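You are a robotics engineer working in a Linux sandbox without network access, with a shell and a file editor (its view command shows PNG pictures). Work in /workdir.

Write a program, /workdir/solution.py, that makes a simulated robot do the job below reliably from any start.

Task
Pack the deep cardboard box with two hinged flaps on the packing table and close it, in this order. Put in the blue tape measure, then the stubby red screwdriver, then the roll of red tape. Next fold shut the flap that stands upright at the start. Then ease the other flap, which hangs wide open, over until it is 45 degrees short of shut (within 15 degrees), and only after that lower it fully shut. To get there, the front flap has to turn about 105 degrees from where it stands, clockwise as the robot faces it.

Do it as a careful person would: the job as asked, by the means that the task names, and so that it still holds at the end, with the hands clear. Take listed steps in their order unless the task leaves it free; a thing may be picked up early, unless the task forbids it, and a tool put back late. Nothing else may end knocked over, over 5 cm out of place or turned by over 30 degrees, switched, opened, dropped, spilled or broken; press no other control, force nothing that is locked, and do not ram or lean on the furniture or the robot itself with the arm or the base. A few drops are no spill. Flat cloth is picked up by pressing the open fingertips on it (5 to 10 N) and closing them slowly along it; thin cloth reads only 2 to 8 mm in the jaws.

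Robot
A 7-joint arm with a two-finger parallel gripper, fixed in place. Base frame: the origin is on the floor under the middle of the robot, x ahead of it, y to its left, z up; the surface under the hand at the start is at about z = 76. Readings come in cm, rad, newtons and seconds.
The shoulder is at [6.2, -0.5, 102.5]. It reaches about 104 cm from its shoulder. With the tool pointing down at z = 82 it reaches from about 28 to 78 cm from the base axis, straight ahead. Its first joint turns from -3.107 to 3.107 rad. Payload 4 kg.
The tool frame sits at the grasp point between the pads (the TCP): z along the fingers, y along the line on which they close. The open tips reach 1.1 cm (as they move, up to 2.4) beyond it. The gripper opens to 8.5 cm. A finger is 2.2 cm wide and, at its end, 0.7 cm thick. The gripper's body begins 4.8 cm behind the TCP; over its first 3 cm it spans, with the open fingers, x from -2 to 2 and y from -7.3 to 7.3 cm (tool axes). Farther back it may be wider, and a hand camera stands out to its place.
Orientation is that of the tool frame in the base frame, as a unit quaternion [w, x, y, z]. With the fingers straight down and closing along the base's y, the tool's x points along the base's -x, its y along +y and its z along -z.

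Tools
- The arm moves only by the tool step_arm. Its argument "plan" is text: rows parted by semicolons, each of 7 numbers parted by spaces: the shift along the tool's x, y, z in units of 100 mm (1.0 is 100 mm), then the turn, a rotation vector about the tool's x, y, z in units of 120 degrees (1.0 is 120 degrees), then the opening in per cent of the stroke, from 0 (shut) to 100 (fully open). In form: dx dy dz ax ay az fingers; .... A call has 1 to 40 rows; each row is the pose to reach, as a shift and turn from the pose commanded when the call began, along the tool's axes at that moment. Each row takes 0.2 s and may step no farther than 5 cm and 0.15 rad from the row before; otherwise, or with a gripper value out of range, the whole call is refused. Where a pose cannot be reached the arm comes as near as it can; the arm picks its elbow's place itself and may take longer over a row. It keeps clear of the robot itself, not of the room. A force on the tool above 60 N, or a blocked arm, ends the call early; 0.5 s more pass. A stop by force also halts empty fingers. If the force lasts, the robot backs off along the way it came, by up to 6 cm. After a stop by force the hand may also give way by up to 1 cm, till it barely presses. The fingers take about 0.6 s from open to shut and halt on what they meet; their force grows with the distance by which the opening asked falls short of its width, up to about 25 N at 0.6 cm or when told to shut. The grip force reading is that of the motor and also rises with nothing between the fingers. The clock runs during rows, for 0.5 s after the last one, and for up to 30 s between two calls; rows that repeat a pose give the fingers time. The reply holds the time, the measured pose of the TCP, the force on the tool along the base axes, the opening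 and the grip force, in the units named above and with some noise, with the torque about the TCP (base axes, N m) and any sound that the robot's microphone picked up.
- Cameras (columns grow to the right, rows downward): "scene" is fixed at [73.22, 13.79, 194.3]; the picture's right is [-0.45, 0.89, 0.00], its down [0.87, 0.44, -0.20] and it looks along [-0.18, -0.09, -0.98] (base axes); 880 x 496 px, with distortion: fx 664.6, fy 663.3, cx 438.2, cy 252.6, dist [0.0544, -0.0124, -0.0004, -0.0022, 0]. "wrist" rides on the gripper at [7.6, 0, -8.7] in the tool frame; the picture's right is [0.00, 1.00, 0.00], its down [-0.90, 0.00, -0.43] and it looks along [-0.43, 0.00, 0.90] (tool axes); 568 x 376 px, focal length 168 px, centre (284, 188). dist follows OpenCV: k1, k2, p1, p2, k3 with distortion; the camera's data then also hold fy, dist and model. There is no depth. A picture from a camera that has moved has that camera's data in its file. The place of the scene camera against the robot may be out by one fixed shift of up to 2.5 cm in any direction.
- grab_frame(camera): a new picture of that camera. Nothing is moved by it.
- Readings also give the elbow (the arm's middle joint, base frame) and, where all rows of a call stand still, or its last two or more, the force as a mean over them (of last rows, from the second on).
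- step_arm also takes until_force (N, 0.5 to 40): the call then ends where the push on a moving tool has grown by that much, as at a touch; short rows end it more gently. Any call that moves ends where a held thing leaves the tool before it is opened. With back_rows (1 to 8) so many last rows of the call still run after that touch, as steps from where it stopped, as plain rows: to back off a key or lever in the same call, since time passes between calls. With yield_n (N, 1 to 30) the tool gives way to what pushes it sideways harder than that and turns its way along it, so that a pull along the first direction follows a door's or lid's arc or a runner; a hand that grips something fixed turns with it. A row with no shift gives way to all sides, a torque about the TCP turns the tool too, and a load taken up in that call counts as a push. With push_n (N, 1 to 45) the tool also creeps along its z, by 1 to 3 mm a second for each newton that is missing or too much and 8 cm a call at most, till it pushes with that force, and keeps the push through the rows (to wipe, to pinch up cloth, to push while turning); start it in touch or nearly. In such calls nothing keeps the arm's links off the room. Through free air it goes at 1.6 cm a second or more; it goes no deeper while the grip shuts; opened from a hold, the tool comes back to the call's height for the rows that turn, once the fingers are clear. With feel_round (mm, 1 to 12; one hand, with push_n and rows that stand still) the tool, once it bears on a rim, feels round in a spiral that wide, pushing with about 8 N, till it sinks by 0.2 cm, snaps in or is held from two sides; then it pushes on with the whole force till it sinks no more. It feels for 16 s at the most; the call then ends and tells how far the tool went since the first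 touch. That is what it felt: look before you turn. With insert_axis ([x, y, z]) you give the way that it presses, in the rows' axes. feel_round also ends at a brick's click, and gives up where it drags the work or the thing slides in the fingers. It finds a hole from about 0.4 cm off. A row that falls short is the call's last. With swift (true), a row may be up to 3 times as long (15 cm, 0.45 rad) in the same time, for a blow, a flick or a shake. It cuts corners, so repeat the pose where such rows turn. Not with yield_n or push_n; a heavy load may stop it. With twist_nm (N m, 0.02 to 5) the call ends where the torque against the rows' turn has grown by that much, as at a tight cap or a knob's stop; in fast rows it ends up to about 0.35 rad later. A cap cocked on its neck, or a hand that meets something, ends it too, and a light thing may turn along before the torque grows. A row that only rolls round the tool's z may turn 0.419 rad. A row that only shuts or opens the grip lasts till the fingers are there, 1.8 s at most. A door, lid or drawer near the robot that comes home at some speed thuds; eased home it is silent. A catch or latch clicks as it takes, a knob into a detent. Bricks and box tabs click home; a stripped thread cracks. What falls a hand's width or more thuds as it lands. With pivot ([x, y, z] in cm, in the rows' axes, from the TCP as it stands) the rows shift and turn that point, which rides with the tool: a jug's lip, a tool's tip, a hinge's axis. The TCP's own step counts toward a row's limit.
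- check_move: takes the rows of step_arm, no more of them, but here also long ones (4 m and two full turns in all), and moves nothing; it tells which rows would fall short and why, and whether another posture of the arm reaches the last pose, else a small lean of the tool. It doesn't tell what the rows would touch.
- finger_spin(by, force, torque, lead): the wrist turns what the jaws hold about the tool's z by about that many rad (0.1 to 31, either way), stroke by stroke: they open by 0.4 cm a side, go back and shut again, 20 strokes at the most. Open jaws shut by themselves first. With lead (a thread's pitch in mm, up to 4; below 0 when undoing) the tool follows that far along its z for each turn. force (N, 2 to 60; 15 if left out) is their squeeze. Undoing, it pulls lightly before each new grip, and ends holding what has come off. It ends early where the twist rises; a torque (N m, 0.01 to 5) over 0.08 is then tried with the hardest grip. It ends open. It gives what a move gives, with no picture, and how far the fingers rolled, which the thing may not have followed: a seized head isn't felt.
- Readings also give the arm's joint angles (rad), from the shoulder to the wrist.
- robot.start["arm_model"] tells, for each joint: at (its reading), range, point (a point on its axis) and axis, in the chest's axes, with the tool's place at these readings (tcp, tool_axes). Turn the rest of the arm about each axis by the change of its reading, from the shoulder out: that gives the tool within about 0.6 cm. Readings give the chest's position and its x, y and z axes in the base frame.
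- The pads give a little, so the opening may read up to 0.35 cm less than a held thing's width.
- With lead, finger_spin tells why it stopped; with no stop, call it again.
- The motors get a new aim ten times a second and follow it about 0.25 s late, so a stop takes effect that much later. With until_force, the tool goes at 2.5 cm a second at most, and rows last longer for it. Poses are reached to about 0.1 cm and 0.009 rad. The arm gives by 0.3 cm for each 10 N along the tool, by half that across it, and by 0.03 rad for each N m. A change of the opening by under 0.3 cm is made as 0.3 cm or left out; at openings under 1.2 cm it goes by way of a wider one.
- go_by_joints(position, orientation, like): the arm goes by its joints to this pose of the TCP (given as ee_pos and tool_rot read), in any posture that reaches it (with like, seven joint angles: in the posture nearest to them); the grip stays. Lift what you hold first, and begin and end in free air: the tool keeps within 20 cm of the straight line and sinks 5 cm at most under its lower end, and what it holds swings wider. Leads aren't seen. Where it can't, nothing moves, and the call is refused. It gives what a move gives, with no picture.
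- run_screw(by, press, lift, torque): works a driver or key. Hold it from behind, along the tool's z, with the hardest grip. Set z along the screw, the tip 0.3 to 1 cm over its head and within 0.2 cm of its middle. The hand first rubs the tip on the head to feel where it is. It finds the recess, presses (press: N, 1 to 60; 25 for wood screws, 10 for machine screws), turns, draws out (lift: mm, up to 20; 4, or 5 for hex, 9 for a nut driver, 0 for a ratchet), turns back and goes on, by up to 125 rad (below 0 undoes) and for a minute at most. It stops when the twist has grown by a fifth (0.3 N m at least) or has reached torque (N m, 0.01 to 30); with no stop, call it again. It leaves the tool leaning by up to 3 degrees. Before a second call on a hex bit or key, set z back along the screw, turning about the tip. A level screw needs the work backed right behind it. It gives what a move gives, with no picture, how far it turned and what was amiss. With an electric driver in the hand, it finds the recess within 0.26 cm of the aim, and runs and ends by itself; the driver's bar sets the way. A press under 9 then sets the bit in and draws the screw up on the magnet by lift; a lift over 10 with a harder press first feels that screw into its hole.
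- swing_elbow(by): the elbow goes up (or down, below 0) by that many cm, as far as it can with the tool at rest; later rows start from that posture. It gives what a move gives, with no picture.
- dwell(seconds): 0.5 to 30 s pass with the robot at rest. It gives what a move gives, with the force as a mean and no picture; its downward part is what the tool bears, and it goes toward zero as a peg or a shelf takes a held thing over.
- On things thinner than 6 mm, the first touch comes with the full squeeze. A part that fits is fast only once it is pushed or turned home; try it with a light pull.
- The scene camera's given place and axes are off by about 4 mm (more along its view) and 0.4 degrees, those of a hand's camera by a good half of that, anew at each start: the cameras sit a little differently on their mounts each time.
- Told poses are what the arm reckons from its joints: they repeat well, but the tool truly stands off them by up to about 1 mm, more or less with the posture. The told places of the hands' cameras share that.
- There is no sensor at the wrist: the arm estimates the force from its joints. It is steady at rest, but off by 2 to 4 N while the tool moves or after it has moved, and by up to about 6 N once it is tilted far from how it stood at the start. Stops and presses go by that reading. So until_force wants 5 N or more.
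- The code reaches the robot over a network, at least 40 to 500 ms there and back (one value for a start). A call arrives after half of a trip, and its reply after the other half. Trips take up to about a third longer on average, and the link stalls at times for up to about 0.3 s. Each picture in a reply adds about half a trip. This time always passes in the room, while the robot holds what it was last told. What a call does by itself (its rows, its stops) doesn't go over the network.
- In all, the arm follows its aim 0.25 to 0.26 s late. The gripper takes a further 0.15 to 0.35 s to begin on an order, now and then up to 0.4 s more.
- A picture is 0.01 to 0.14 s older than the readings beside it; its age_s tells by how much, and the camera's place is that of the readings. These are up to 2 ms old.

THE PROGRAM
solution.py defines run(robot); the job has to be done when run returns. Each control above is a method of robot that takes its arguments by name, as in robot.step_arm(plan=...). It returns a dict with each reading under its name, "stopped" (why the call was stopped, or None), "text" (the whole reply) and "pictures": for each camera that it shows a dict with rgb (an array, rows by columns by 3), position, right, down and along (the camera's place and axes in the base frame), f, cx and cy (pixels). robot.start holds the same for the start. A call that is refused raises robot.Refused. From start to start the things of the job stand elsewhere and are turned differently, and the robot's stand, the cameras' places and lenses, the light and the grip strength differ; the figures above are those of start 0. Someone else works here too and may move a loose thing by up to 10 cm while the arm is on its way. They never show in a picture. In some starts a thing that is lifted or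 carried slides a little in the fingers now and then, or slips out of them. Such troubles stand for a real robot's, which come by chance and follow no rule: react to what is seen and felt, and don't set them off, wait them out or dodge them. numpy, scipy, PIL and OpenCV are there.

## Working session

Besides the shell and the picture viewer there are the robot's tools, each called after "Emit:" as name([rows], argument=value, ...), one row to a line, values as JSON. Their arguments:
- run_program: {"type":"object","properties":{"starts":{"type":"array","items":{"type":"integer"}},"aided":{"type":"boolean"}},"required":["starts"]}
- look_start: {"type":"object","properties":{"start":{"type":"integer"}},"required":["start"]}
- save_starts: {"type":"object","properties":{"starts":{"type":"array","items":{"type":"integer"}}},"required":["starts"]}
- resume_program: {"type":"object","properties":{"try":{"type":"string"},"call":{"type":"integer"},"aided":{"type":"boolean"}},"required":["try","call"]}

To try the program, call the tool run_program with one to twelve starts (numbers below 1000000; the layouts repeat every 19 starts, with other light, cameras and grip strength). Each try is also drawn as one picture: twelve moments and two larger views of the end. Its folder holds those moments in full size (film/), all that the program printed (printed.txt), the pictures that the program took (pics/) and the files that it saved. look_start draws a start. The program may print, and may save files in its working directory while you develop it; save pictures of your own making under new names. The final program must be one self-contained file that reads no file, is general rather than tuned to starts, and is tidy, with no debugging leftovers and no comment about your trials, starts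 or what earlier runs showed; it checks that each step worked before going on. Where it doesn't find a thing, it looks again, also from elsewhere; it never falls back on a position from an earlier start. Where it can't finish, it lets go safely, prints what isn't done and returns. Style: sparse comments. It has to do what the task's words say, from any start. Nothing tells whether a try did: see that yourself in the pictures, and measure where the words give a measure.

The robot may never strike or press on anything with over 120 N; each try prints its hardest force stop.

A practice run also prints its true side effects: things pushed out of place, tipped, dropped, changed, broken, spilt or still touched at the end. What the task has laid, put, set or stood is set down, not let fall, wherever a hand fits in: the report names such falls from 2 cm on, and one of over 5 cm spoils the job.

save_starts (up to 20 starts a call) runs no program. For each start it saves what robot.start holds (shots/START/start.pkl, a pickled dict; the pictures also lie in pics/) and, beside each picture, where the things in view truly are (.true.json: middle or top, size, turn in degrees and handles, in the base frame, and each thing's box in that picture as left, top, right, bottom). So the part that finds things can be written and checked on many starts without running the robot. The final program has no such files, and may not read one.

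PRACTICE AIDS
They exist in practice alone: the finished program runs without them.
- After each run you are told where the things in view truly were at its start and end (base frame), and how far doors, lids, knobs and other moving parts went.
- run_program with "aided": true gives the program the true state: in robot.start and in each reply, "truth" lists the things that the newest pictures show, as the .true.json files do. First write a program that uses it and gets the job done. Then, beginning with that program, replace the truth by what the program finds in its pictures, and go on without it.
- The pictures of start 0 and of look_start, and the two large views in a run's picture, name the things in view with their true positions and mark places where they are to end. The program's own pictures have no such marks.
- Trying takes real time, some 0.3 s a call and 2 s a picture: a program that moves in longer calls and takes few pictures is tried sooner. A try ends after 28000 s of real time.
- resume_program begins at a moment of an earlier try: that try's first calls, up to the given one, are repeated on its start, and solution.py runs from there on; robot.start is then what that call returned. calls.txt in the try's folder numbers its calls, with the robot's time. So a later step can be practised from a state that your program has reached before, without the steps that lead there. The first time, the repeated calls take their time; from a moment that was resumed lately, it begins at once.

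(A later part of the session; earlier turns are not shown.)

```bash
cd /workdir/runs; cut -c1-190 010_start5/dev.txt
```

```text
> survey
  #1 picture scene survey
search_box 0.58 err [1.78 0.25] -0.4deg
  #2 go_b t6.3 [38.07, -0.05, 132.11] F[-0.6, 0.5, -1.3] w8.51 g0 dq 0.03 
  #3 go_b t10.0 [45.86, 1.09, 132.82] F[0.7, 0.8, 1.1] w8.51 g0 dq 0.01 
  #4 go_b t13.6 [56.53, -7.25, 128.11] F[1.5, 0.9, 0.9] w8.51 g0 dq 0.01 
  #5 picture wrist survey
search_box 0.57 err [-0.05  0.43] 0.1deg
  #6 picture scene survey
search_tray [111. -10.  81.]
spot tape measure NONE true [78.7, 20.8, 79.3] tilt 1
spot tape measure s0 m0.86 err 0.41 -2deg true [78.7, 20.8, 79.3] tilt 1
spot screwdriver NONE true [47.8, 10.3, 77.6] tilt 0
spot screwdriver s0 m0.74 err 0.60 2deg true [47.8, 10.3, 77.6] tilt 0
spot roll of tape s0 m0.91 err 0.28 0deg true [33.7, 4.8, 76.9] tilt 0
spot roll of tape s0 m0.90 err 0.58 0deg true [33.7, 4.8, 76.9] tilt 0
survey err [-0.05  0.43] 0.1deg shift [0.4 1.8 0. ]
> pack:measure
> locate:measure
  #7 picture scene locate:measure
spot tape measure s0 m0.86 err 0.32 0deg true [78.7, 20.8, 79.3] tilt 1
> pick_up:measure
> approach:measure
best_path gap 2.18
  #8 step t26.8 [56.52, -7.25, 128.13] F[1.6, 0.8, 0.9] w5.99 g0 
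  #9 go_b t29.6 [63.37, 7.41, 132.11] F[1.5, -1.0, -0.6] w5.99 g0 dq 0.05 
  #10 go_b t31.7 [63.61, 24.78, 125.27] F[0.8, -1.2, 0.5] w5.99 g0 dq 0.01 
  #11 go_b t33.5 [66.87, 24.14, 108.35] F[1.7, 0.8, 1.5] w6.05 g0 dq 0.02 
  #12 go_b t35.7 [76.87, 21.76, 92.01] F[0.1, -0.6, 0.3] w5.99 g0 dq 0.03 
  #13 picture wrist approach:measure
spot tape measure s0 m0.95 err 0.18 4deg true [78.7, 20.8, 79.3] tilt 1
spot screwdriver NONE true [47.8, 10.3, 77.6] tilt 0
spot roll of tape NONE true [33.7, 4.8, 76.9] tilt 0
best_path gap 2.25
  #14 step10 t43.2 [78.51, 21.18, 81.34] F[0.7, -0.2, 0.0] w5.99 g0 
  #15 picture wrist approach:measure
spot tape measure s0 m0.95 err 0.10 0deg true [78.7, 20.8, 79.3] tilt 1
  #16 step t46.6 [78.53, 21.2, 81.52] F[1.8, 0.8, 4.9] w3.20 g41 
best_path gap 2.75
  #17 step t49.9 [76.71, 21.82, 92.0] F[0.7, 0.5, -2.8] w3.20 g40 
  #18 go_b t53.8 [71.27, 32.11, 103.81] F[-0.6, 0.1, -2.0] w3.20 g41 dq 0.01 
  #19 go_b t57.4 [75.79, 15.62, 131.2] F[0.7, 0.3, -1.4] w3.20 g40 dq 0.04 
  #20 go_by_joints REFUSED it found no way there; nothing moved
  #21 go_b t60.5 [74.19, 6.4, 128.91] F[1.4, 0.5, -1.0] w3.20 g41 dq 0.04 
  #22 go_b t63.2 [70.96, -2.6, 126.6] F[0.4, 0.5, -1.7] w3.20 g41 dq 0.02 
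  #23 go_b t64.8 [74.43, 3.93, 113.01] F[0.3, 0.4, -2.8] w3.20 g41 dq 0.03 
> set_down
  #24 step15 t76.6 [68.71, 3.54, 86.93] F[1.0, 1.2, -2.8] w3.20 g41 
  #25 step6 t81.6 [67.93, 3.5, 81.93] F[0.1, -1.1, -1.6] w3.20 g41 STOP[stopped in row 21: the force on the tool changed by as much as was asked; the commanded pose now lies on the row's lin
  #26 step t82.7 [68.06, 3.5, 82.63] F[1.3, -0.1, -1.5] w3.20 g41 
  #27 step6 t84.9 [68.06, 3.45, 81.93] F[1.5, -0.3, 0.7] w3.20 g41 STOP[stopped in row 7: the force on the tool changed by as much as was asked; the commanded pose now lies on the row's line
  #28 step t86.7 [68.02, 3.5, 81.96] F[1.0, 0.6, 2.4] w4.45 g1 
  #29 step t92.2 [74.48, 3.99, 113.08] F[-0.3, -1.8, 1.3] w4.45 g0 
set_down True
  #30 picture wrist pack:measure
spot tape measure s0 m0.87 err 0.25 -2deg true [67.3, 3.7, 79.7] tilt 1
> pack:screwdriver
> locate:screwdriver
  #31 picture scene locate:screwdriver
spot screwdriver s0 m0.73 err 0.56 -1deg true [47.8, 10.3, 77.6] tilt 0
> pick_up:screwdriver
> approach:screwdriver
best_path gap 3.43
  #32 step t96.5 [74.46, 3.97, 113.05] F[-0.3, -1.8, 1.5] w6.25 g0 
  #33 go_b t99.3 [64.61, 0.97, 110.75] F[0.6, -0.2, 1.2] w6.25 g0 dq 0.01 
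  #34 go_b t102.1 [52.72, 0.53, 108.11] F[-0.4, 0.8, -0.7] w6.25 g0 dq 0.01 
  #35 go_b t106.8 [51.24, 1.25, 102.27] F[2.4, -0.1, 0.1] w6.25 g0 dq 0.00 
  #36 go_b t108.5 [47.65, 5.56, 98.27] F[1.4, 1.1, 2.3] w6.25 g0 dq 0.03 
  #37 go_b t110.1 [46.0, 9.08, 89.67] F[0.3, -0.4, 0.4] w6.25 g0 dq 0.00 
  #38 picture wrist approach:screwdriver
spot tape measure NONE true [67.3, 3.7, 79.7] tilt 1
spot screwdriver s0 m0.90 err 0.41 -2deg true [47.8, 10.3, 77.6] tilt 0
spot roll of tape s0 m0.94 err 0.36 0deg true [33.7, 4.8, 76.9] tilt 0
best_path gap 3.57
  #39 step10 t118.1 [46.25, 9.34, 78.77] F[0.2, 1.3, 1.5] w6.25 g0 
  #40 picture wrist approach:screwdriver
spot screwdriver s0 m0.93 err 0.47 -3deg true [47.8, 10.3, 77.6] tilt 0
  #41 step t120.9 [46.25, 9.32, 78.76] F[0.2, 1.0, 1.6] w3.56 g41 
best_path gap 2.53
  #42 step t124.2 [45.85, 9.12, 89.77] F[1.8, 1.7, -0.5] w3.56 g41 
  #43 go_b t125.8 [45.64, 3.93, 92.97] F[-0.6, 0.2, 0.5] w3.56 g41 dq 0.01 
  #44 go_b t127.3 [44.94, -3.38, 100.76] F[1.6, -0.4, -1.4] w3.56 g41 dq 0.05 
  #45 go_b t129.2 [52.81, -5.0, 107.87] F[-0.1, 0.7, -0.4] w3.56 g40 dq 0.03 
  #46 go_b t131.1 [63.27, -8.35, 109.77] F[0.2, -0.3, 0.1] w3.56 g41 dq 0.01 
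  #47 go_b t132.9 [72.02, -13.06, 110.5] F[-0.2, 1.3, -1.7] w3.56 g41 dq 0.01 
  #48 go_b t134.2 [74.2, -19.67, 110.94] F[1.3, 1.2, 0.7] w3.56 g41 dq 0.01 
> set_down
  #49 step15 t146.2 [68.87, -16.54, 84.18] F[1.1, -0.1, 2.8] w3.56 g41 
  #50 step6 t151.4 [68.86, -16.61, 79.15] F[2.1, 0.0, 1.6] w3.56 g40 STOP[stopped in row 22: the force on the tool changed by as much as was asked; the commanded pose now lies on the row's l
  #51 step t152.5 [68.78, -16.58, 79.86] F[1.9, 1.3, -1.0] w3.56 g41 
  #52 step6 t154.7 [68.88, -16.62, 79.16] F[0.2, 0.9, 1.1] w3.56 g40 STOP[stopped in row 7: the force on the tool changed by as much as was asked; the commanded pose now lies on the row's li
  #53 step t156.5 [68.88, -16.62, 79.16] F[0.3, 0.9, 0.6] w4.72 g0 
  #54 step t162.0 [74.31, -19.77, 110.83] F[1.3, 1.6, 0.7] w4.72 g0 
set_down True
  #55 picture wrist pack:screwdriver
spot screwdriver NONE true [70.5, -17.5, 78.0] tilt 0
> pack:tape
> locate:tape
  #56 picture scene locate:tape
spot roll of tape s0 m0.90 err 0.58 0deg true [33.7, 4.8, 76.9] tilt 0
> pick_up:tape
> approach:tape
best_path gap 5.00
  #57 step t166.1 [74.27, -19.76, 110.87] F[1.1, 0.4, -0.7] w8.51 g0 
  #58 go_b t168.2 [63.26, -8.35, 111.22] F[-0.2, 0.3, 0.2] w8.51 g0 dq 0.01 
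  #59 go_b t170.2 [54.56, 0.03, 105.9] F[1.3, 1.4, 1.4] w8.51 g0 dq 0.01 
  #60 go_b t172.3 [44.99, 2.65, 94.56] F[1.9, -1.6, 1.2] w8.51 g0 dq 0.01 
  #61 go_b t173.9 [38.62, 3.24, 91.55] F[1.3, 0.9, 0.2] w8.51 g0 dq 0.02 
  #62 go_b t175.3 [33.84, 5.08, 89.19] F[-0.5, 1.6, 2.2] w8.51 g0 dq 0.01 
  #63 picture wrist approach:tape
spot tape measure NONE true [67.3, 3.7, 79.7] tilt 1
spot screwdriver NONE true [70.5, -17.5, 78.0] tilt 0
spot roll of tape s0 m0.96 err 0.32 0deg true [33.7, 4.8, 76.9] tilt 0
best_path gap 5.00
  #64 step10 t182.7 [34.01, 4.88, 78.14] F[0.3, 0.1, 1.4] w8.51 g0 
  #65 picture wrist approach:tape
spot roll of tape s0 m0.97 err 0.38 0deg true [33.7, 4.8, 76.9] tilt 0
  #66 step t185.6 [34.02, 4.92, 78.2] F[1.2, -0.1, 1.1] w6.19 g41 
best_path gap 2.70
  #67 step t188.9 [33.71, 4.88, 89.19] F[0.6, 0.1, 1.5] w6.19 g41 
  #68 go_b t190.6 [44.37, 6.23, 96.51] F[-0.1, -0.5, 0.8] w6.19 g41 dq 0.02 
  #69 go_b t192.0 [48.66, 2.34, 102.35] F[0.6, 2.2, 0.5] w6.19 g40 dq 0.01 
  #70 go_b t193.9 [56.78, -10.49, 109.21] F[2.2, 1.0, 0.1] w6.19 g41 dq 0.01 
  #71 go_b t195.7 [64.15, -11.08, 111.26] F[1.4, 0.9, 3.0] w6.19 g41 dq 0.01 
  #72 go_b t197.6 [70.41, -12.49, 112.05] F[-0.1, -0.6, 1.4] w6.19 g40 dq 0.02 
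  #73 go_b t199.1 [74.93, -12.09, 111.07] F[1.8, 0.4, 1.0] w6.19 g41 dq 0.01 
> set_down
  #74 step15 t211.5 [69.54, -7.32, 83.65] F[0.4, -0.6, 1.1] w6.19 g40 
  #75 step6 t216.6 [69.55, -7.27, 78.6] F[-0.7, 0.5, 3.1] w6.19 g40 STOP[stopped in row 21: the force on the tool changed by as much as was asked; the commanded pose now lies on the row's li
  #76 step t217.6 [69.6, -7.33, 79.35] F[0.9, 0.1, 0.7] w6.19 g41 
  #77 step6 t219.9 [69.72, -7.33, 78.61] F[1.5, 1.8, 1.0] w6.19 g41 STOP[stopped in row 8: the force on the tool changed by as much as was asked; the commanded pose now lies on the row's lin
  #78 step t221.8 [69.6, -7.31, 78.59] F[1.3, 1.4, -0.3] w7.36 g0 
  #79 step t227.4 [75.06, -12.19, 110.98] F[2.2, 0.5, 0.8] w7.36 g0 
set_down True
  #80 picture wrist pack:tape
spot roll of tape s0 m0.85 err 0.32 0deg true [69.4, -7.0, 77.3] tilt 0
> fold (-1, 0, 5)
  #81 step t230.6 [75.05, -12.18, 110.95] F[2.6, 0.7, 1.0] w0.00 g31 
best_path gap 2.13
  #82 go_b t236.0 [72.47, -4.56, 119.7] F[1.0, 1.2, 1.1] w0.00 g31 dq 0.02 
  #83 go_b t239.4 [66.77, 14.25, 131.09] F[-0.1, 0.8, 0.8] w0.00 g31 dq 0.03 
  #84 go_b t242.2 [60.45, 20.92, 123.67] F[1.7, 1.0, 1.7] w0.00 g31 dq 0.02 
  #85 step t249.8 [62.83, -2.36, 108.48] F[1.0, 0.8, 2.0] w0.00 g31 
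  #86 step t252.9 [62.97, -2.81, 105.98] F[1.0, 0.9, 1.6] w0.00 g30 
  #87 step t254.9 [64.43, 0.37, 112.16] F[1.0, -0.1, 2.2] w0.00 g30 
> measure_flap
  #88 go_b t261.6 [56.57, -5.82, 128.14] F[3.5, 0.5, 2.3] w0.00 g31 dq 0.02 
  #89 picture wrist measure_flap
  #90 picture scene measure_flap
flap_angle 0 true [0.3, 150.8]
> fold (1, 45, 10)
  #91 step t264.3 [56.58, -5.8, 128.12] F[3.5, 0.4, 2.4] w0.00 g31 
best_path gap 2.41
  #92 go_b t267.5 [54.78, -12.32, 119.3] F[0.5, -0.6, 0.6] w0.00 g30 dq 0.00 
  #93 go_b t270.3 [57.06, -29.93, 113.29] F[0.6, 1.3, 1.9] w0.00 g31 dq 0.05 
  #94 go_b t273.0 [52.15, -47.26, 109.32] F[1.0, 0.7, 0.5] w0.00 g31 dq 0.03 
  #95 go_by_joints REFUSED it found no way there; nothing moved
  #96 go_b t275.4 [59.78, -42.97, 102.31] F[3.2, 0.8, 0.0] w0.00 g31 dq 0.01 
  #97 go_by_joints REFUSED it found no way there; nothing moved
  #98 go_b t277.3 [61.55, -43.54, 101.71] F[2.7, 1.4, -0.3] w0.00 g30 dq 0.01 
  #99 go_by_joints REFUSED it found no way there; nothing moved
  #100 step t280.2 [61.69, -46.88, 101.61] F[1.9, 2.4, 0.5] w0.00 g31 
  #101 go_b t281.7 [62.47, -47.21, 104.25] F[3.3, 1.7, 1.6] w0.00 g31 dq 0.02 
  #102 step t290.6 [64.55, -20.35, 117.6] F[2.3, 1.4, -0.1] w0.00 g31 
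  #103 step t293.6 [64.86, -18.43, 116.12] F[0.7, -0.5, -0.1] w0.00 g31 
  #104 step t295.4 [64.06, -23.9, 119.58] F[2.9, 0.4, 0.3] w0.00 g30 
> measure_flap
  #105 go_b t297.7 [61.86, -10.76, 127.1] F[1.9, -1.1, 0.6] w0.00 g30 dq 0.01 
  #106 go_b t300.4 [59.7, -8.25, 127.05] F[0.8, 1.0, 0.4] w0.00 g31 dq 0.03 
  #107 go_b t301.8 [56.63, -5.72, 128.15] F[2.4, 1.2, 1.0] w0.00 g31 dq 0.03 
  #108 picture wrist measure_flap
  #109 picture scene measure_flap
flap_angle 45 true [0.0, 45.4]
> fold (1, 0, 5)
  #110 step t304.4 [56.61, -5.74, 128.17] F[1.6, 0.9, 0.6] w0.00 g30 
best_path gap 2.35
  #111 go_b t307.3 [63.12, -19.45, 124.55] F[0.7, 0.5, 1.1] w0.00 g31 dq 0.05 
  #112 step t312.2 [64.84, -11.77, 108.59] F[1.7, 0.9, 1.2] w0.00 g31 
  #113 step t315.4 [64.8, -11.62, 106.06] F[-0.1, 0.0, 0.9] w0.00 g30 
  #114 step t317.5 [65.88, -12.41, 113.35] F[2.3, -0.8, 1.5] w0.00 g31 
> measure_flap
  #115 go_b t320.0 [56.56, -5.77, 128.12] F[2.9, 0.4, 1.2] w0.00 g31 dq 0.04 
  #116 picture wrist measure_flap
  #117 picture scene measure_flap
flap_angle 2 true [-0.0, 0.5]
```

Emit:
run_program(starts=[1,2,3,4,7,8,9,10], aided=true)

```text
start 1: the program ran to its end; ended at 282 s after 137 calls; force stops 0; side effects: none; picture: runs/011_start1/film.png
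truly, at the start (base frame, cm): tape measure middle [73.2, 24.8, 79.3], turned -36.0 degrees; open cardboard box middle [45.9, -15.3, 89.5], turned -5.0 degrees; stubby screwdriver middle [71.2, 5.4, 77.6], turned 11.0 degrees; insulating tape middle [55.9, 23.8, 76.9], turned -93.0 degrees; back flap middle [47.8, 4.4, 112.6], turned to 90.0 degrees (shut 0.0, open 170.0); front flap middle [43.2, -43.4, 107.9], turned to 150.3 degrees (shut 0.0, open 170.0)
truly, at the end (base frame, cm): tape measure middle [45.0, -4.5, 79.7], turned -51.0 degrees; open cardboard box middle [45.9, -15.3, 89.5], turned -5.0 degrees; stubby screwdriver middle [63.0, -9.5, 77.6], turned -17.0 degrees; insulating tape middle [55.9, 23.8, 76.9], turned -93.0 degrees; back flap middle [47.7, 4.4, 112.6], turned to 90.0 degrees (shut 0.0, open 170.0); front flap middle [43.2, -43.4, 107.9], turned to 150.4 degrees (shut 0.0, open 170.0)
truly, parts that move: back flap turns from 0 (shut) to 170 (open) degrees: 90 at the start, 90 to 90 on the way, 90 at the end; front flap turns from 0 (shut) to 170 (open) degrees: 150.3 at the start, 150.3 to 150.4 on the way, 150.4 at the end
Stopped: the screwdriver could not be put in the box. Not done: put in the screwdriver, put in the roll of tape, shut the upright flap, ease the other flap to 45 degrees, shut the other flap.
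calls 137 cpu 60 stops 1 approaches 15 pushes 0

start 2: the program ran to its end; ended at 281 s after 114 calls; force stops 0; side effects: none; picture: runs/011_start2/film.png
truly, at the start (base frame, cm): tape measure middle [53.2, 27.3, 79.3], turned 104.0 degrees; open cardboard box middle [75.1, 6.7, 89.5], turned -159.0 degrees; stubby screwdriver middle [44.1, 13.8, 77.6], turned -23.0 degrees; insulating tape middle [51.5, 2.3, 76.9], turned -179.0 degrees; back flap middle [82.2, -11.8, 112.6], turned to 90.0 degrees (shut 0.0, open 170.0); front flap middle [65.0, 33.0, 107.9], turned to 150.3 degrees (shut 0.0, open 170.0)
truly, at the end (base frame, cm): open cardboard box middle [75.1, 6.7, 89.5], turned -159.0 degrees; insulating tape middle [73.6, 6.4, 77.3], turned -118.0 degrees; back flap middle [78.8, -2.9, 103.1], turned to -0.0 degrees (shut 0.0, open 170.0); front flap middle [71.5, 16.1, 103.2], turned to 0.3 degrees (shut 0.0, open 170.0)
truly, parts that move: back flap turns from 0 (shut) to 170 (open) degrees: 90 at the start, 0 to 90 on the way, -0 at the end; front flap turns from 0 (shut) to 170 (open) degrees: 150.3 at the start, 0.3 to 150.8 on the way, 0.3 at the end
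The box is packed and shut.
calls 114 cpu 34 stops 0 approaches 3 pushes 3

start 3: the program ran to its end; ended at 301 s after 122 calls; force stops 0; side effects: none; picture: runs/011_start3/film.png
truly, at the start (base frame, cm): tape measure middle [47.8, 12.1, 79.3], turned 12.0 degrees; open cardboard box middle [71.3, 8.3, 89.5], turned -22.0 degrees; stubby screwdriver middle [33.0, -10.9, 77.6], turned -68.0 degrees; insulating tape middle [44.0, -8.5, 76.9], turned 131.0 degrees; back flap middle [78.8, 26.6, 112.6], turned to 90.0 degrees (shut 0.0, open 170.0); front flap middle [60.6, -17.8, 107.9], turned to 150.3 degrees (shut 0.0, open 170.0)
truly, at the end (base frame, cm): tape measure middle [74.0, 18.7, 79.7], turned -65.0 degrees; open cardboard box middle [71.3, 8.3, 89.5], turned -22.0 degrees; back flap middle [75.2, 17.8, 103.2], turned to 0.4 degrees (shut 0.0, open 170.0); front flap middle [67.5, -1.1, 103.2], turned to 0.3 degrees (shut 0.0, open 170.0)
truly, parts that move: back flap turns from 0 (shut) to 170 (open) degrees: 90 at the start, 0.4 to 90 on the way, 0.4 at the end; front flap turns from 0 (shut) to 170 (open) degrees: 150.3 at the start, 0.3 to 150.7 on the way, 0.3 at the end
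The box is packed and shut.
calls 122 cpu 35 stops 0 approaches 3 pushes 3

start 4: the program ran to its end; ended at 303 s after 119 calls; force stops 0; side effects: none; picture: runs/011_start4/film.png
truly, at the start (base frame, cm): tape measure middle [50.0, 31.6, 79.3], turned 71.0 degrees; open cardboard box middle [77.0, -6.4, 89.5], turned -46.0 degrees; stubby screwdriver middle [48.4, -5.2, 77.6], turned -94.0 degrees; insulating tape middle [48.3, 6.7, 76.9], turned -35.0 degrees; back flap middle [91.3, 7.3, 112.6], turned to 90.0 degrees (shut 0.0, open 170.0); front flap middle [56.6, -25.9, 107.9], turned to 150.3 degrees (shut 0.0, open 170.0)
truly, at the end (base frame, cm): open cardboard box middle [77.0, -6.4, 89.5], turned -46.0 degrees; insulating tape middle [76.4, -6.0, 77.3], turned -35.0 degrees; back flap middle [84.4, 0.7, 103.1], turned to -0.0 degrees (shut 0.0, open 170.0); front flap middle [69.7, -13.4, 103.1], turned to -0.0 degrees (shut 0.0, open 170.0)
truly, parts that move: back flap turns from 0 (shut) to 170 (open) degrees: 90 at the start, -0 to 90 on the way, -0 at the end; front flap turns from 0 (shut) to 170 (open) degrees: 150.3 at the start, -0 to 150.8 on the way, -0 at the end
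The box is packed and shut.
calls 119 cpu 32 stops 0 approaches 3 pushes 4

start 7: the program ran to its end; ended at 328 s after 111 calls; force stops 0; side effects: none; picture: runs/011_start7/film.png
truly, at the start (base frame, cm): tape measure middle [64.9, -38.2, 79.3], turned -115.0 degrees; open cardboard box middle [36.6, -61.7, 89.5], turned -63.0 degrees; stubby screwdriver middle [60.7, -29.3, 77.6], turned 179.0 degrees; insulating tape middle [40.7, -23.5, 76.9], turned 33.0 degrees; back flap middle [54.3, -52.7, 112.6], turned to 90.0 degrees (shut 0.0, open 170.0); front flap middle [11.4, -74.4, 107.9], turned to 150.3 degrees (shut 0.0, open 170.0)
truly, at the end (base frame, cm): open cardboard box middle [36.6, -61.7, 89.5], turned -63.0 degrees; insulating tape middle [35.4, -60.5, 77.3], turned 50.0 degrees; back flap middle [45.8, -57.0, 103.2], turned to 0.4 degrees (shut 0.0, open 170.0); front flap middle [27.6, -66.2, 103.3], turned to 0.8 degrees (shut 0.0, open 170.0)
truly, parts that move: back flap turns from 0 (shut) to 170 (open) degrees: 90 at the start, 0.4 to 90 on the way, 0.4 at the end; front flap turns from 0 (shut) to 170 (open) degrees: 150.3 at the start, 0.8 to 150.8 on the way, 0.8 at the end
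The box is packed and shut.
calls 111 cpu 40 stops 0 approaches 3 pushes 3

start 8: the program ran to its end; ended at 327 s after 127 calls; force stops 0; side effects: none; picture: runs/011_start8/film.png
truly, at the start (base frame, cm): tape measure middle [49.5, 25.0, 79.3], turned 159.0 degrees; open cardboard box middle [84.1, 6.9, 89.5], turned -177.0 degrees; stubby screwdriver middle [45.5, 2.5, 77.6], turned -98.0 degrees; insulating tape middle [59.2, -10.8, 76.9], turned 104.0 degrees; back flap middle [85.2, -12.9, 112.6], turned to 90.0 degrees (shut 0.0, open 170.0); front flap middle [82.5, 35.0, 107.9], turned to 150.3 degrees (shut 0.0, open 170.0)
truly, at the end (base frame, cm): tape measure middle [86.7, -3.5, 79.7], turned -129.0 degrees; open cardboard box middle [84.1, 6.9, 89.5], turned -177.0 degrees; insulating tape middle [85.3, 5.8, 77.3], turned -90.0 degrees; back flap middle [84.7, -3.4, 103.2], turned to 0.3 degrees (shut 0.0, open 170.0); front flap middle [83.5, 17.0, 103.3], turned to 0.8 degrees (shut 0.0, open 170.0)
truly, parts that move: back flap turns from 0 (shut) to 170 (open) degrees: 90 at the start, 0.3 to 90 on the way, 0.3 at the end; front flap turns from 0 (shut) to 170 (open) degrees: 150.3 at the start, 0.8 to 150.8 on the way, 0.8 at the end
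The box is packed and shut.
calls 127 cpu 33 stops 0 approaches 4 pushes 3

start 9: the program ran to its end; ended at 303 s after 120 calls; force stops 0; side effects: none; picture: runs/011_start9/film.png
truly, at the start (base frame, cm): tape measure middle [47.7, 20.1, 79.3], turned -177.0 degrees; open cardboard box middle [81.6, -1.4, 89.5], turned 173.0 degrees; stubby screwdriver middle [47.6, 33.5, 77.6], turned -66.0 degrees; insulating tape middle [50.1, -11.2, 76.9], turned -24.0 degrees; back flap middle [79.1, -21.1, 112.6], turned to 90.0 degrees (shut 0.0, open 170.0); front flap middle [85.2, 26.6, 107.9], turned to 150.3 degrees (shut 0.0, open 170.0)
truly, at the end (base frame, cm): open cardboard box middle [81.6, -1.4, 89.5], turned 173.0 degrees; insulating tape middle [80.9, -0.6, 77.3], turned 20.0 degrees; back flap middle [80.3, -11.6, 103.2], turned to 0.2 degrees (shut 0.0, open 170.0); front flap middle [82.9, 8.6, 103.2], turned to 0.3 degrees (shut 0.0, open 170.0)
truly, parts that move: back flap turns from 0 (shut) to 170 (open) degrees: 90 at the start, 0.2 to 90 on the way, 0.2 at the end; front flap turns from 0 (shut) to 170 (open) degrees: 150.3 at the start, 0.3 to 150.8 on the way, 0.3 at the end
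The box is packed and shut.
calls 120 cpu 32 stops 0 approaches 4 pushes 3

start 10: the program ran to its end; ended at 276 s after 116 calls; force stops 0; side effects: none; picture: runs/011_start10/film.png
truly, at the start (base frame, cm): tape measure middle [68.2, 20.0, 79.3], turned 95.0 degrees; open cardboard box middle [49.8, -22.4, 89.5], turned 132.0 degrees; stubby screwdriver middle [59.9, 18.7, 77.6], turned -82.0 degrees; insulating tape middle [29.3, 25.6, 76.9], turned 179.0 degrees; back flap middle [35.2, -35.8, 112.6], turned to 90.0 degrees (shut 0.0, open 170.0); front flap middle [70.6, -3.4, 107.9], turned to 150.3 degrees (shut 0.0, open 170.0)
truly, at the end (base frame, cm): open cardboard box middle [49.8, -22.4, 89.5], turned 132.0 degrees; insulating tape middle [48.3, -21.2, 77.3], turned 123.0 degrees; back flap middle [42.2, -29.4, 103.1], turned to -0.0 degrees (shut 0.0, open 170.0); front flap middle [57.3, -15.6, 103.2], turned to 0.3 degrees (shut 0.0, open 170.0)
truly, parts that move: back flap turns from 0 (shut) to 170 (open) degrees: 90 at the start, 0 to 90 on the way, -0 at the end; front flap turns from 0 (shut) to 170 (open) degrees: 150.3 at the start, 0.3 to 150.7 on the way, 0.3 at the end
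The box is packed and shut.
calls 116 cpu 28 stops 0 approaches 3 pushes 3
```

```bash
cd /workdir/runs; grep -n -A45 'pack:screwdriver' 011_start1/dev.txt | cut -c1-330 | sed -n 1,75p; echo; for s in 8 9; do echo == $s; grep -E '^>|^spot|STOP|FAIL|best|dev' 011_start$s/dev.txt | grep -v step6 | grep -v NONE| cut -c1-200 | sed -n 8,60p; done; echo == 4;  grep flap_angle 011_start*/dev.txt
```

```text
55:> pack:screwdriver
56-> locate:screwdriver
57-  #29 picture scene locate:screwdriver
58-spot screwdriver s0 m0.79 err 0.44 0deg true [71.2, 5.4, 77.6] tilt 0
59-> pick_up:screwdriver
60-> approach:screwdriver
61-best_path gap 2.53
62-  #30 step t83.0 [51.7, -9.4, 112.31] F[-1.5, 0.1, 1.8] w6.24 g0 
63-  #31 go_b t85.6 [57.9, -10.1, 113.12] F[-0.5, -1.3, 2.3] w6.24 g0 dq 0.03 
64-  #32 go_b t87.4 [71.75, -0.71, 110.0] F[-0.8, -0.4, 1.7] w6.24 g0 dq 0.03 
65-  #33 go_b t89.0 [74.18, 3.05, 104.22] F[-1.8, 0.0, 2.0] w6.24 g0 dq 0.06 
66-  #34 go_b t90.8 [72.76, 4.02, 91.97] F[0.1, -0.1, 1.8] w6.24 g0 dq 0.06 
67-  #35 go_b t91.9 [68.89, 5.58, 89.82] F[1.3, 0.0, 0.6] w6.24 g0 dq 0.08 
68-travel dev 0.08
69-  #36 picture wrist approach:screwdriver
70-spot tape measure NONE true [45.0, -4.5, 79.7] tilt 1
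71-spot screwdriver s0 m0.91 err 0.16 -3deg true [71.2, 5.4, 77.6] tilt 0
72-spot roll of tape s0 m0.88 err 0.11 0deg true [55.9, 23.8, 76.9] tilt 0
73-best_path gap 2.52
74-  #37 step10 t99.3 [68.9, 4.88, 78.68] F[-0.3, 0.7, 0.9] w6.24 g0 
75-  #38 picture wrist approach:screwdriver
76-spot screwdriver s0 m0.93 err 0.12 -3deg true [71.2, 5.4, 77.6] tilt 0
77-  #39 step t101.7 [68.93, 4.91, 78.77] F[0.2, 1.0, 1.0] w3.60 g39 
78-best_path gap 2.54
79-  #40 step t104.8 [68.84, 5.12, 89.78] F[0.3, -0.4, 0.0] w3.60 g39 
80-  #41 go_b t106.3 [74.04, 4.18, 102.64] F[-0.2, -0.6, 1.5] w3.60 g39 dq 0.01 
81-  #42 go_b t108.0 [65.36, -6.04, 102.67] F[0.7, -1.3, 1.1] w3.60 g39 dq 0.05 
82-  #43 go_b t110.4 [64.27, -11.75, 105.97] F[-2.0, 0.4, 2.2] w0.00 g32 dq 0.01 STOP[the held thing left the tool; the commanded pose is now the measured one] heard: thud | stopped: the held thing left the tool; the commanded pose is now the measured one
83-travel FAILED
84-> let_go
85-> locate:screwdriver
86-  #44 picture scene locate:screwdriver
87-spot screwdriver s0 m0.76 err 0.55 2deg true [63.0, -9.5, 77.7] tilt 1
88-> pick_up:screwdriver
89-> approach:screwdriver
90-best_path gap 2.01
91-  #45 step t113.0 [64.27, -11.74, 105.95] F[-1.8, 0.4, 2.4] w6.24 g0 
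92-  #46 go_b t114.5 [64.96, -11.3, 99.41] F[-0.3, 0.0, 1.9] w6.24 g0 dq 0.01 
93-  #47 go_b t116.0 [66.81, -10.7, 90.3] F[-0.4, -0.3, 0.2] w6.24 g0 dq 0.01 
94-  #48 go_b t117.2 [62.99, -8.92, 89.72] F[1.5, -0.2, 1.0] w6.24 g0 dq 0.02 
95-  #49 picture wrist approach:screwdriver
96-spot tape measure NONE true [45.0, -4.5, 79.7] tilt 1
97-spot screwdriver s0 m0.85 err 0.09 -0deg true [63.0, -9.5, 77.6] tilt 0
98-spot roll of tape s0 m0.87 err 0.21 0deg true [55.9, 23.8, 76.9] tilt 0
99-best_path gap 2.00
100-  #50 step10 t124.4 [61.09, -8.99, 78.98] F[1.3, -0.6, 1.3] w6.24 g0 

== 8
> pick_up:measure
> approach:measure
best_path gap 6.94
spot tape measure s0 m0.92 err 0.21 -1deg true [49.5, 25.0, 79.3] tilt 1
spot screwdriver s0 m0.88 err 0.27 1deg true [45.5, 2.5, 77.6] tilt 0
best_path gap 6.94
spot tape measure s0 m0.84 err 0.32 -1deg true [49.5, 25.0, 79.3] tilt 1
best_path gap 1.96
> set_down
spot tape measure s0 m0.86 err 0.32 -5deg true [86.7, -3.5, 79.7] tilt 1
> pack:screwdriver
> locate:screwdriver
spot screwdriver s0 m0.80 err 0.75 2deg true [45.5, 2.5, 77.6] tilt 0
> pick_up:screwdriver
> approach:screwdriver
best_path gap 4.75
spot screwdriver s0 m0.90 err 0.12 0deg true [45.5, 2.5, 77.6] tilt 0
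best_path gap 4.75
spot screwdriver s0 m0.89 err 0.17 0deg true [45.5, 2.5, 77.6] tilt 0
best_path gap 1.78
> set_down
spot screwdriver s0 m0.67 err 0.00 -1deg true [84.3, 16.1, 78.0] tilt 0
> pack:tape
> locate:tape
travel dev 0.10
spot roll of tape s0 m0.93 err 0.54 0deg true [59.2, -10.8, 76.9] tilt 0
> pick_up:tape
> approach:tape
best_path gap 4.78
spot roll of tape s0 m0.96 err 0.00 0deg true [59.2, -10.8, 76.9] tilt 0
best_path gap 5.00
spot roll of tape s0 m0.93 err 0.10 0deg true [66.9, -15.8, 76.9] tilt 0
spot roll of tape s0 m0.94 err 0.00 0deg true [66.9, -15.8, 76.9] tilt 0
> pick_up:tape
> approach:tape
best_path gap 2.77
spot roll of tape s0 m0.95 err 0.22 0deg true [66.9, -15.8, 76.9] tilt 0
best_path gap 2.79
spot roll of tape s0 m0.94 err 0.18 0deg true [66.9, -15.8, 76.9] tilt 0
best_path gap 1.84
> set_down
> fold (-1, 0, 5)
best_path gap 2.32
> measure_flap
> fold (1, 45, 10)
best_path gap 2.40
> measure_flap
> fold (1, 0, 5)
best_path gap 2.65
> measure_flap
== 9
> pick_up:measure
> approach:measure
best_path gap 4.09
spot tape measure s0 m0.92 err 0.11 -3deg true [47.7, 20.1, 79.3] tilt 1
spot screwdriver s0 m0.88 err 0.15 -1deg true [47.6, 33.5, 77.6] tilt 0
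spot roll of tape s0 m0.93 err 0.68 0deg true [50.1, -11.2, 76.9] tilt 0
best_path gap 4.19
spot tape measure s0 m0.90 err 0.21 0deg true [47.7, 20.1, 79.3] tilt 1
best_path gap 2.02
> set_down
spot tape measure s0 m0.78 err 0.10 -1deg true [79.1, -12.0, 79.7] tilt 1
> pack:screwdriver
> locate:screwdriver
spot screwdriver s0 m0.76 err 0.98 -2deg true [47.6, 33.5, 77.6] tilt 0
> pick_up:screwdriver
> approach:screwdriver
best_path gap 4.76
spot screwdriver s0 m0.85 err 0.22 -2deg true [47.6, 33.5, 77.6] tilt 0
best_path gap 4.76
spot screwdriver s0 m0.84 err 0.45 -3deg true [47.6, 33.5, 77.6] tilt 0
best_path gap 2.19
> set_down
spot screwdriver s0 m0.67 err 0.72 -7deg true [80.7, 9.8, 78.0] tilt 22
> pack:tape
> locate:tape
spot roll of tape s0 m0.91 err 0.72 0deg true [50.1, -11.2, 76.9] tilt 0
> pick_up:tape
> approach:tape
best_path gap 5.00
spot roll of tape s0 m0.96 err 0.16 0deg true [50.1, -11.2, 76.9] tilt 0
best_path gap 5.00
spot roll of tape s0 m0.98 err 0.10 0deg true [56.3, -11.7, 76.9] tilt 0
spot roll of tape s0 m0.95 err 0.07 0deg true [56.3, -11.7, 76.9] tilt 0
> pick_up:tape
> approach:tape
best_path gap 3.19
spot roll of tape s0 m0.96 err 0.14 0deg true [56.3, -11.7, 76.9] tilt 0
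best_path gap 3.15
spot roll of tape s0 m0.94 err 0.30 0deg true [56.3, -11.7, 76.9] tilt 0
best_path gap 2.28
> set_down
> fold (-1, 0, 5)
best_path gap 2.21
> measure_flap
> fold (1, 45, 10)
best_path gap 2.39
> measure_flap
> fold (1, 0, 5)
best_path gap 2.18
> measure_flap
== 4
011_start10/dev.txt:flap_angle 0 true [0.2, 150.7]
011_start10/dev.txt:flap_angle 44 true [0.0, 44.8]
011_start10/dev.txt:flap_angle 0 true [-0.0, 0.3]
011_start2/dev.txt:flap_angle 0 true [0.0, 150.8]
011_start2/dev.txt:flap_angle 45 true [-0.0, 46.1]
011_start2/dev.txt:flap_angle 0 true [-0.0, 0.3]
011_start3/dev.txt:flap_angle 0 true [0.7, 150.7]
011_start3/dev.txt:flap_angle 47 true [0.5, 46.7]
011_start3/dev.txt:flap_angle 1 true [0.4, 0.3]
011_start4/dev.txt:flap_angle 90 true [90.0, 150.6]
011_start4/dev.txt:flap_angle 1 true [-0.0, 150.8]
011_start4/dev.txt:flap_angle 43 true [-0.0, 44.7]
011_start4/dev.txt:flap_angle 0 true [-0.0, -0.0]
011_start7/dev.txt:flap_angle 0 true [0.8, 150.8]
011_start7/dev.txt:flap_angle 46 true [0.5, 46.9]
011_start7/dev.txt:flap_angle 0 true [0.4, 0.8]
011_start8/dev.txt:flap_angle 0 true [0.6, 150.8]
011_start8/dev.txt:flap_angle 45 true [0.4, 45.5]
011_start8/dev.txt:flap_angle 0 true [0.3, 0.8]
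011_start9/dev.txt:flap_angle 0 true [0.6, 150.8]
011_start9/dev.txt:flap_angle 45 true [0.4, 46.0]
011_start9/dev.txt:flap_angle 0 true [0.2, 0.3]
```

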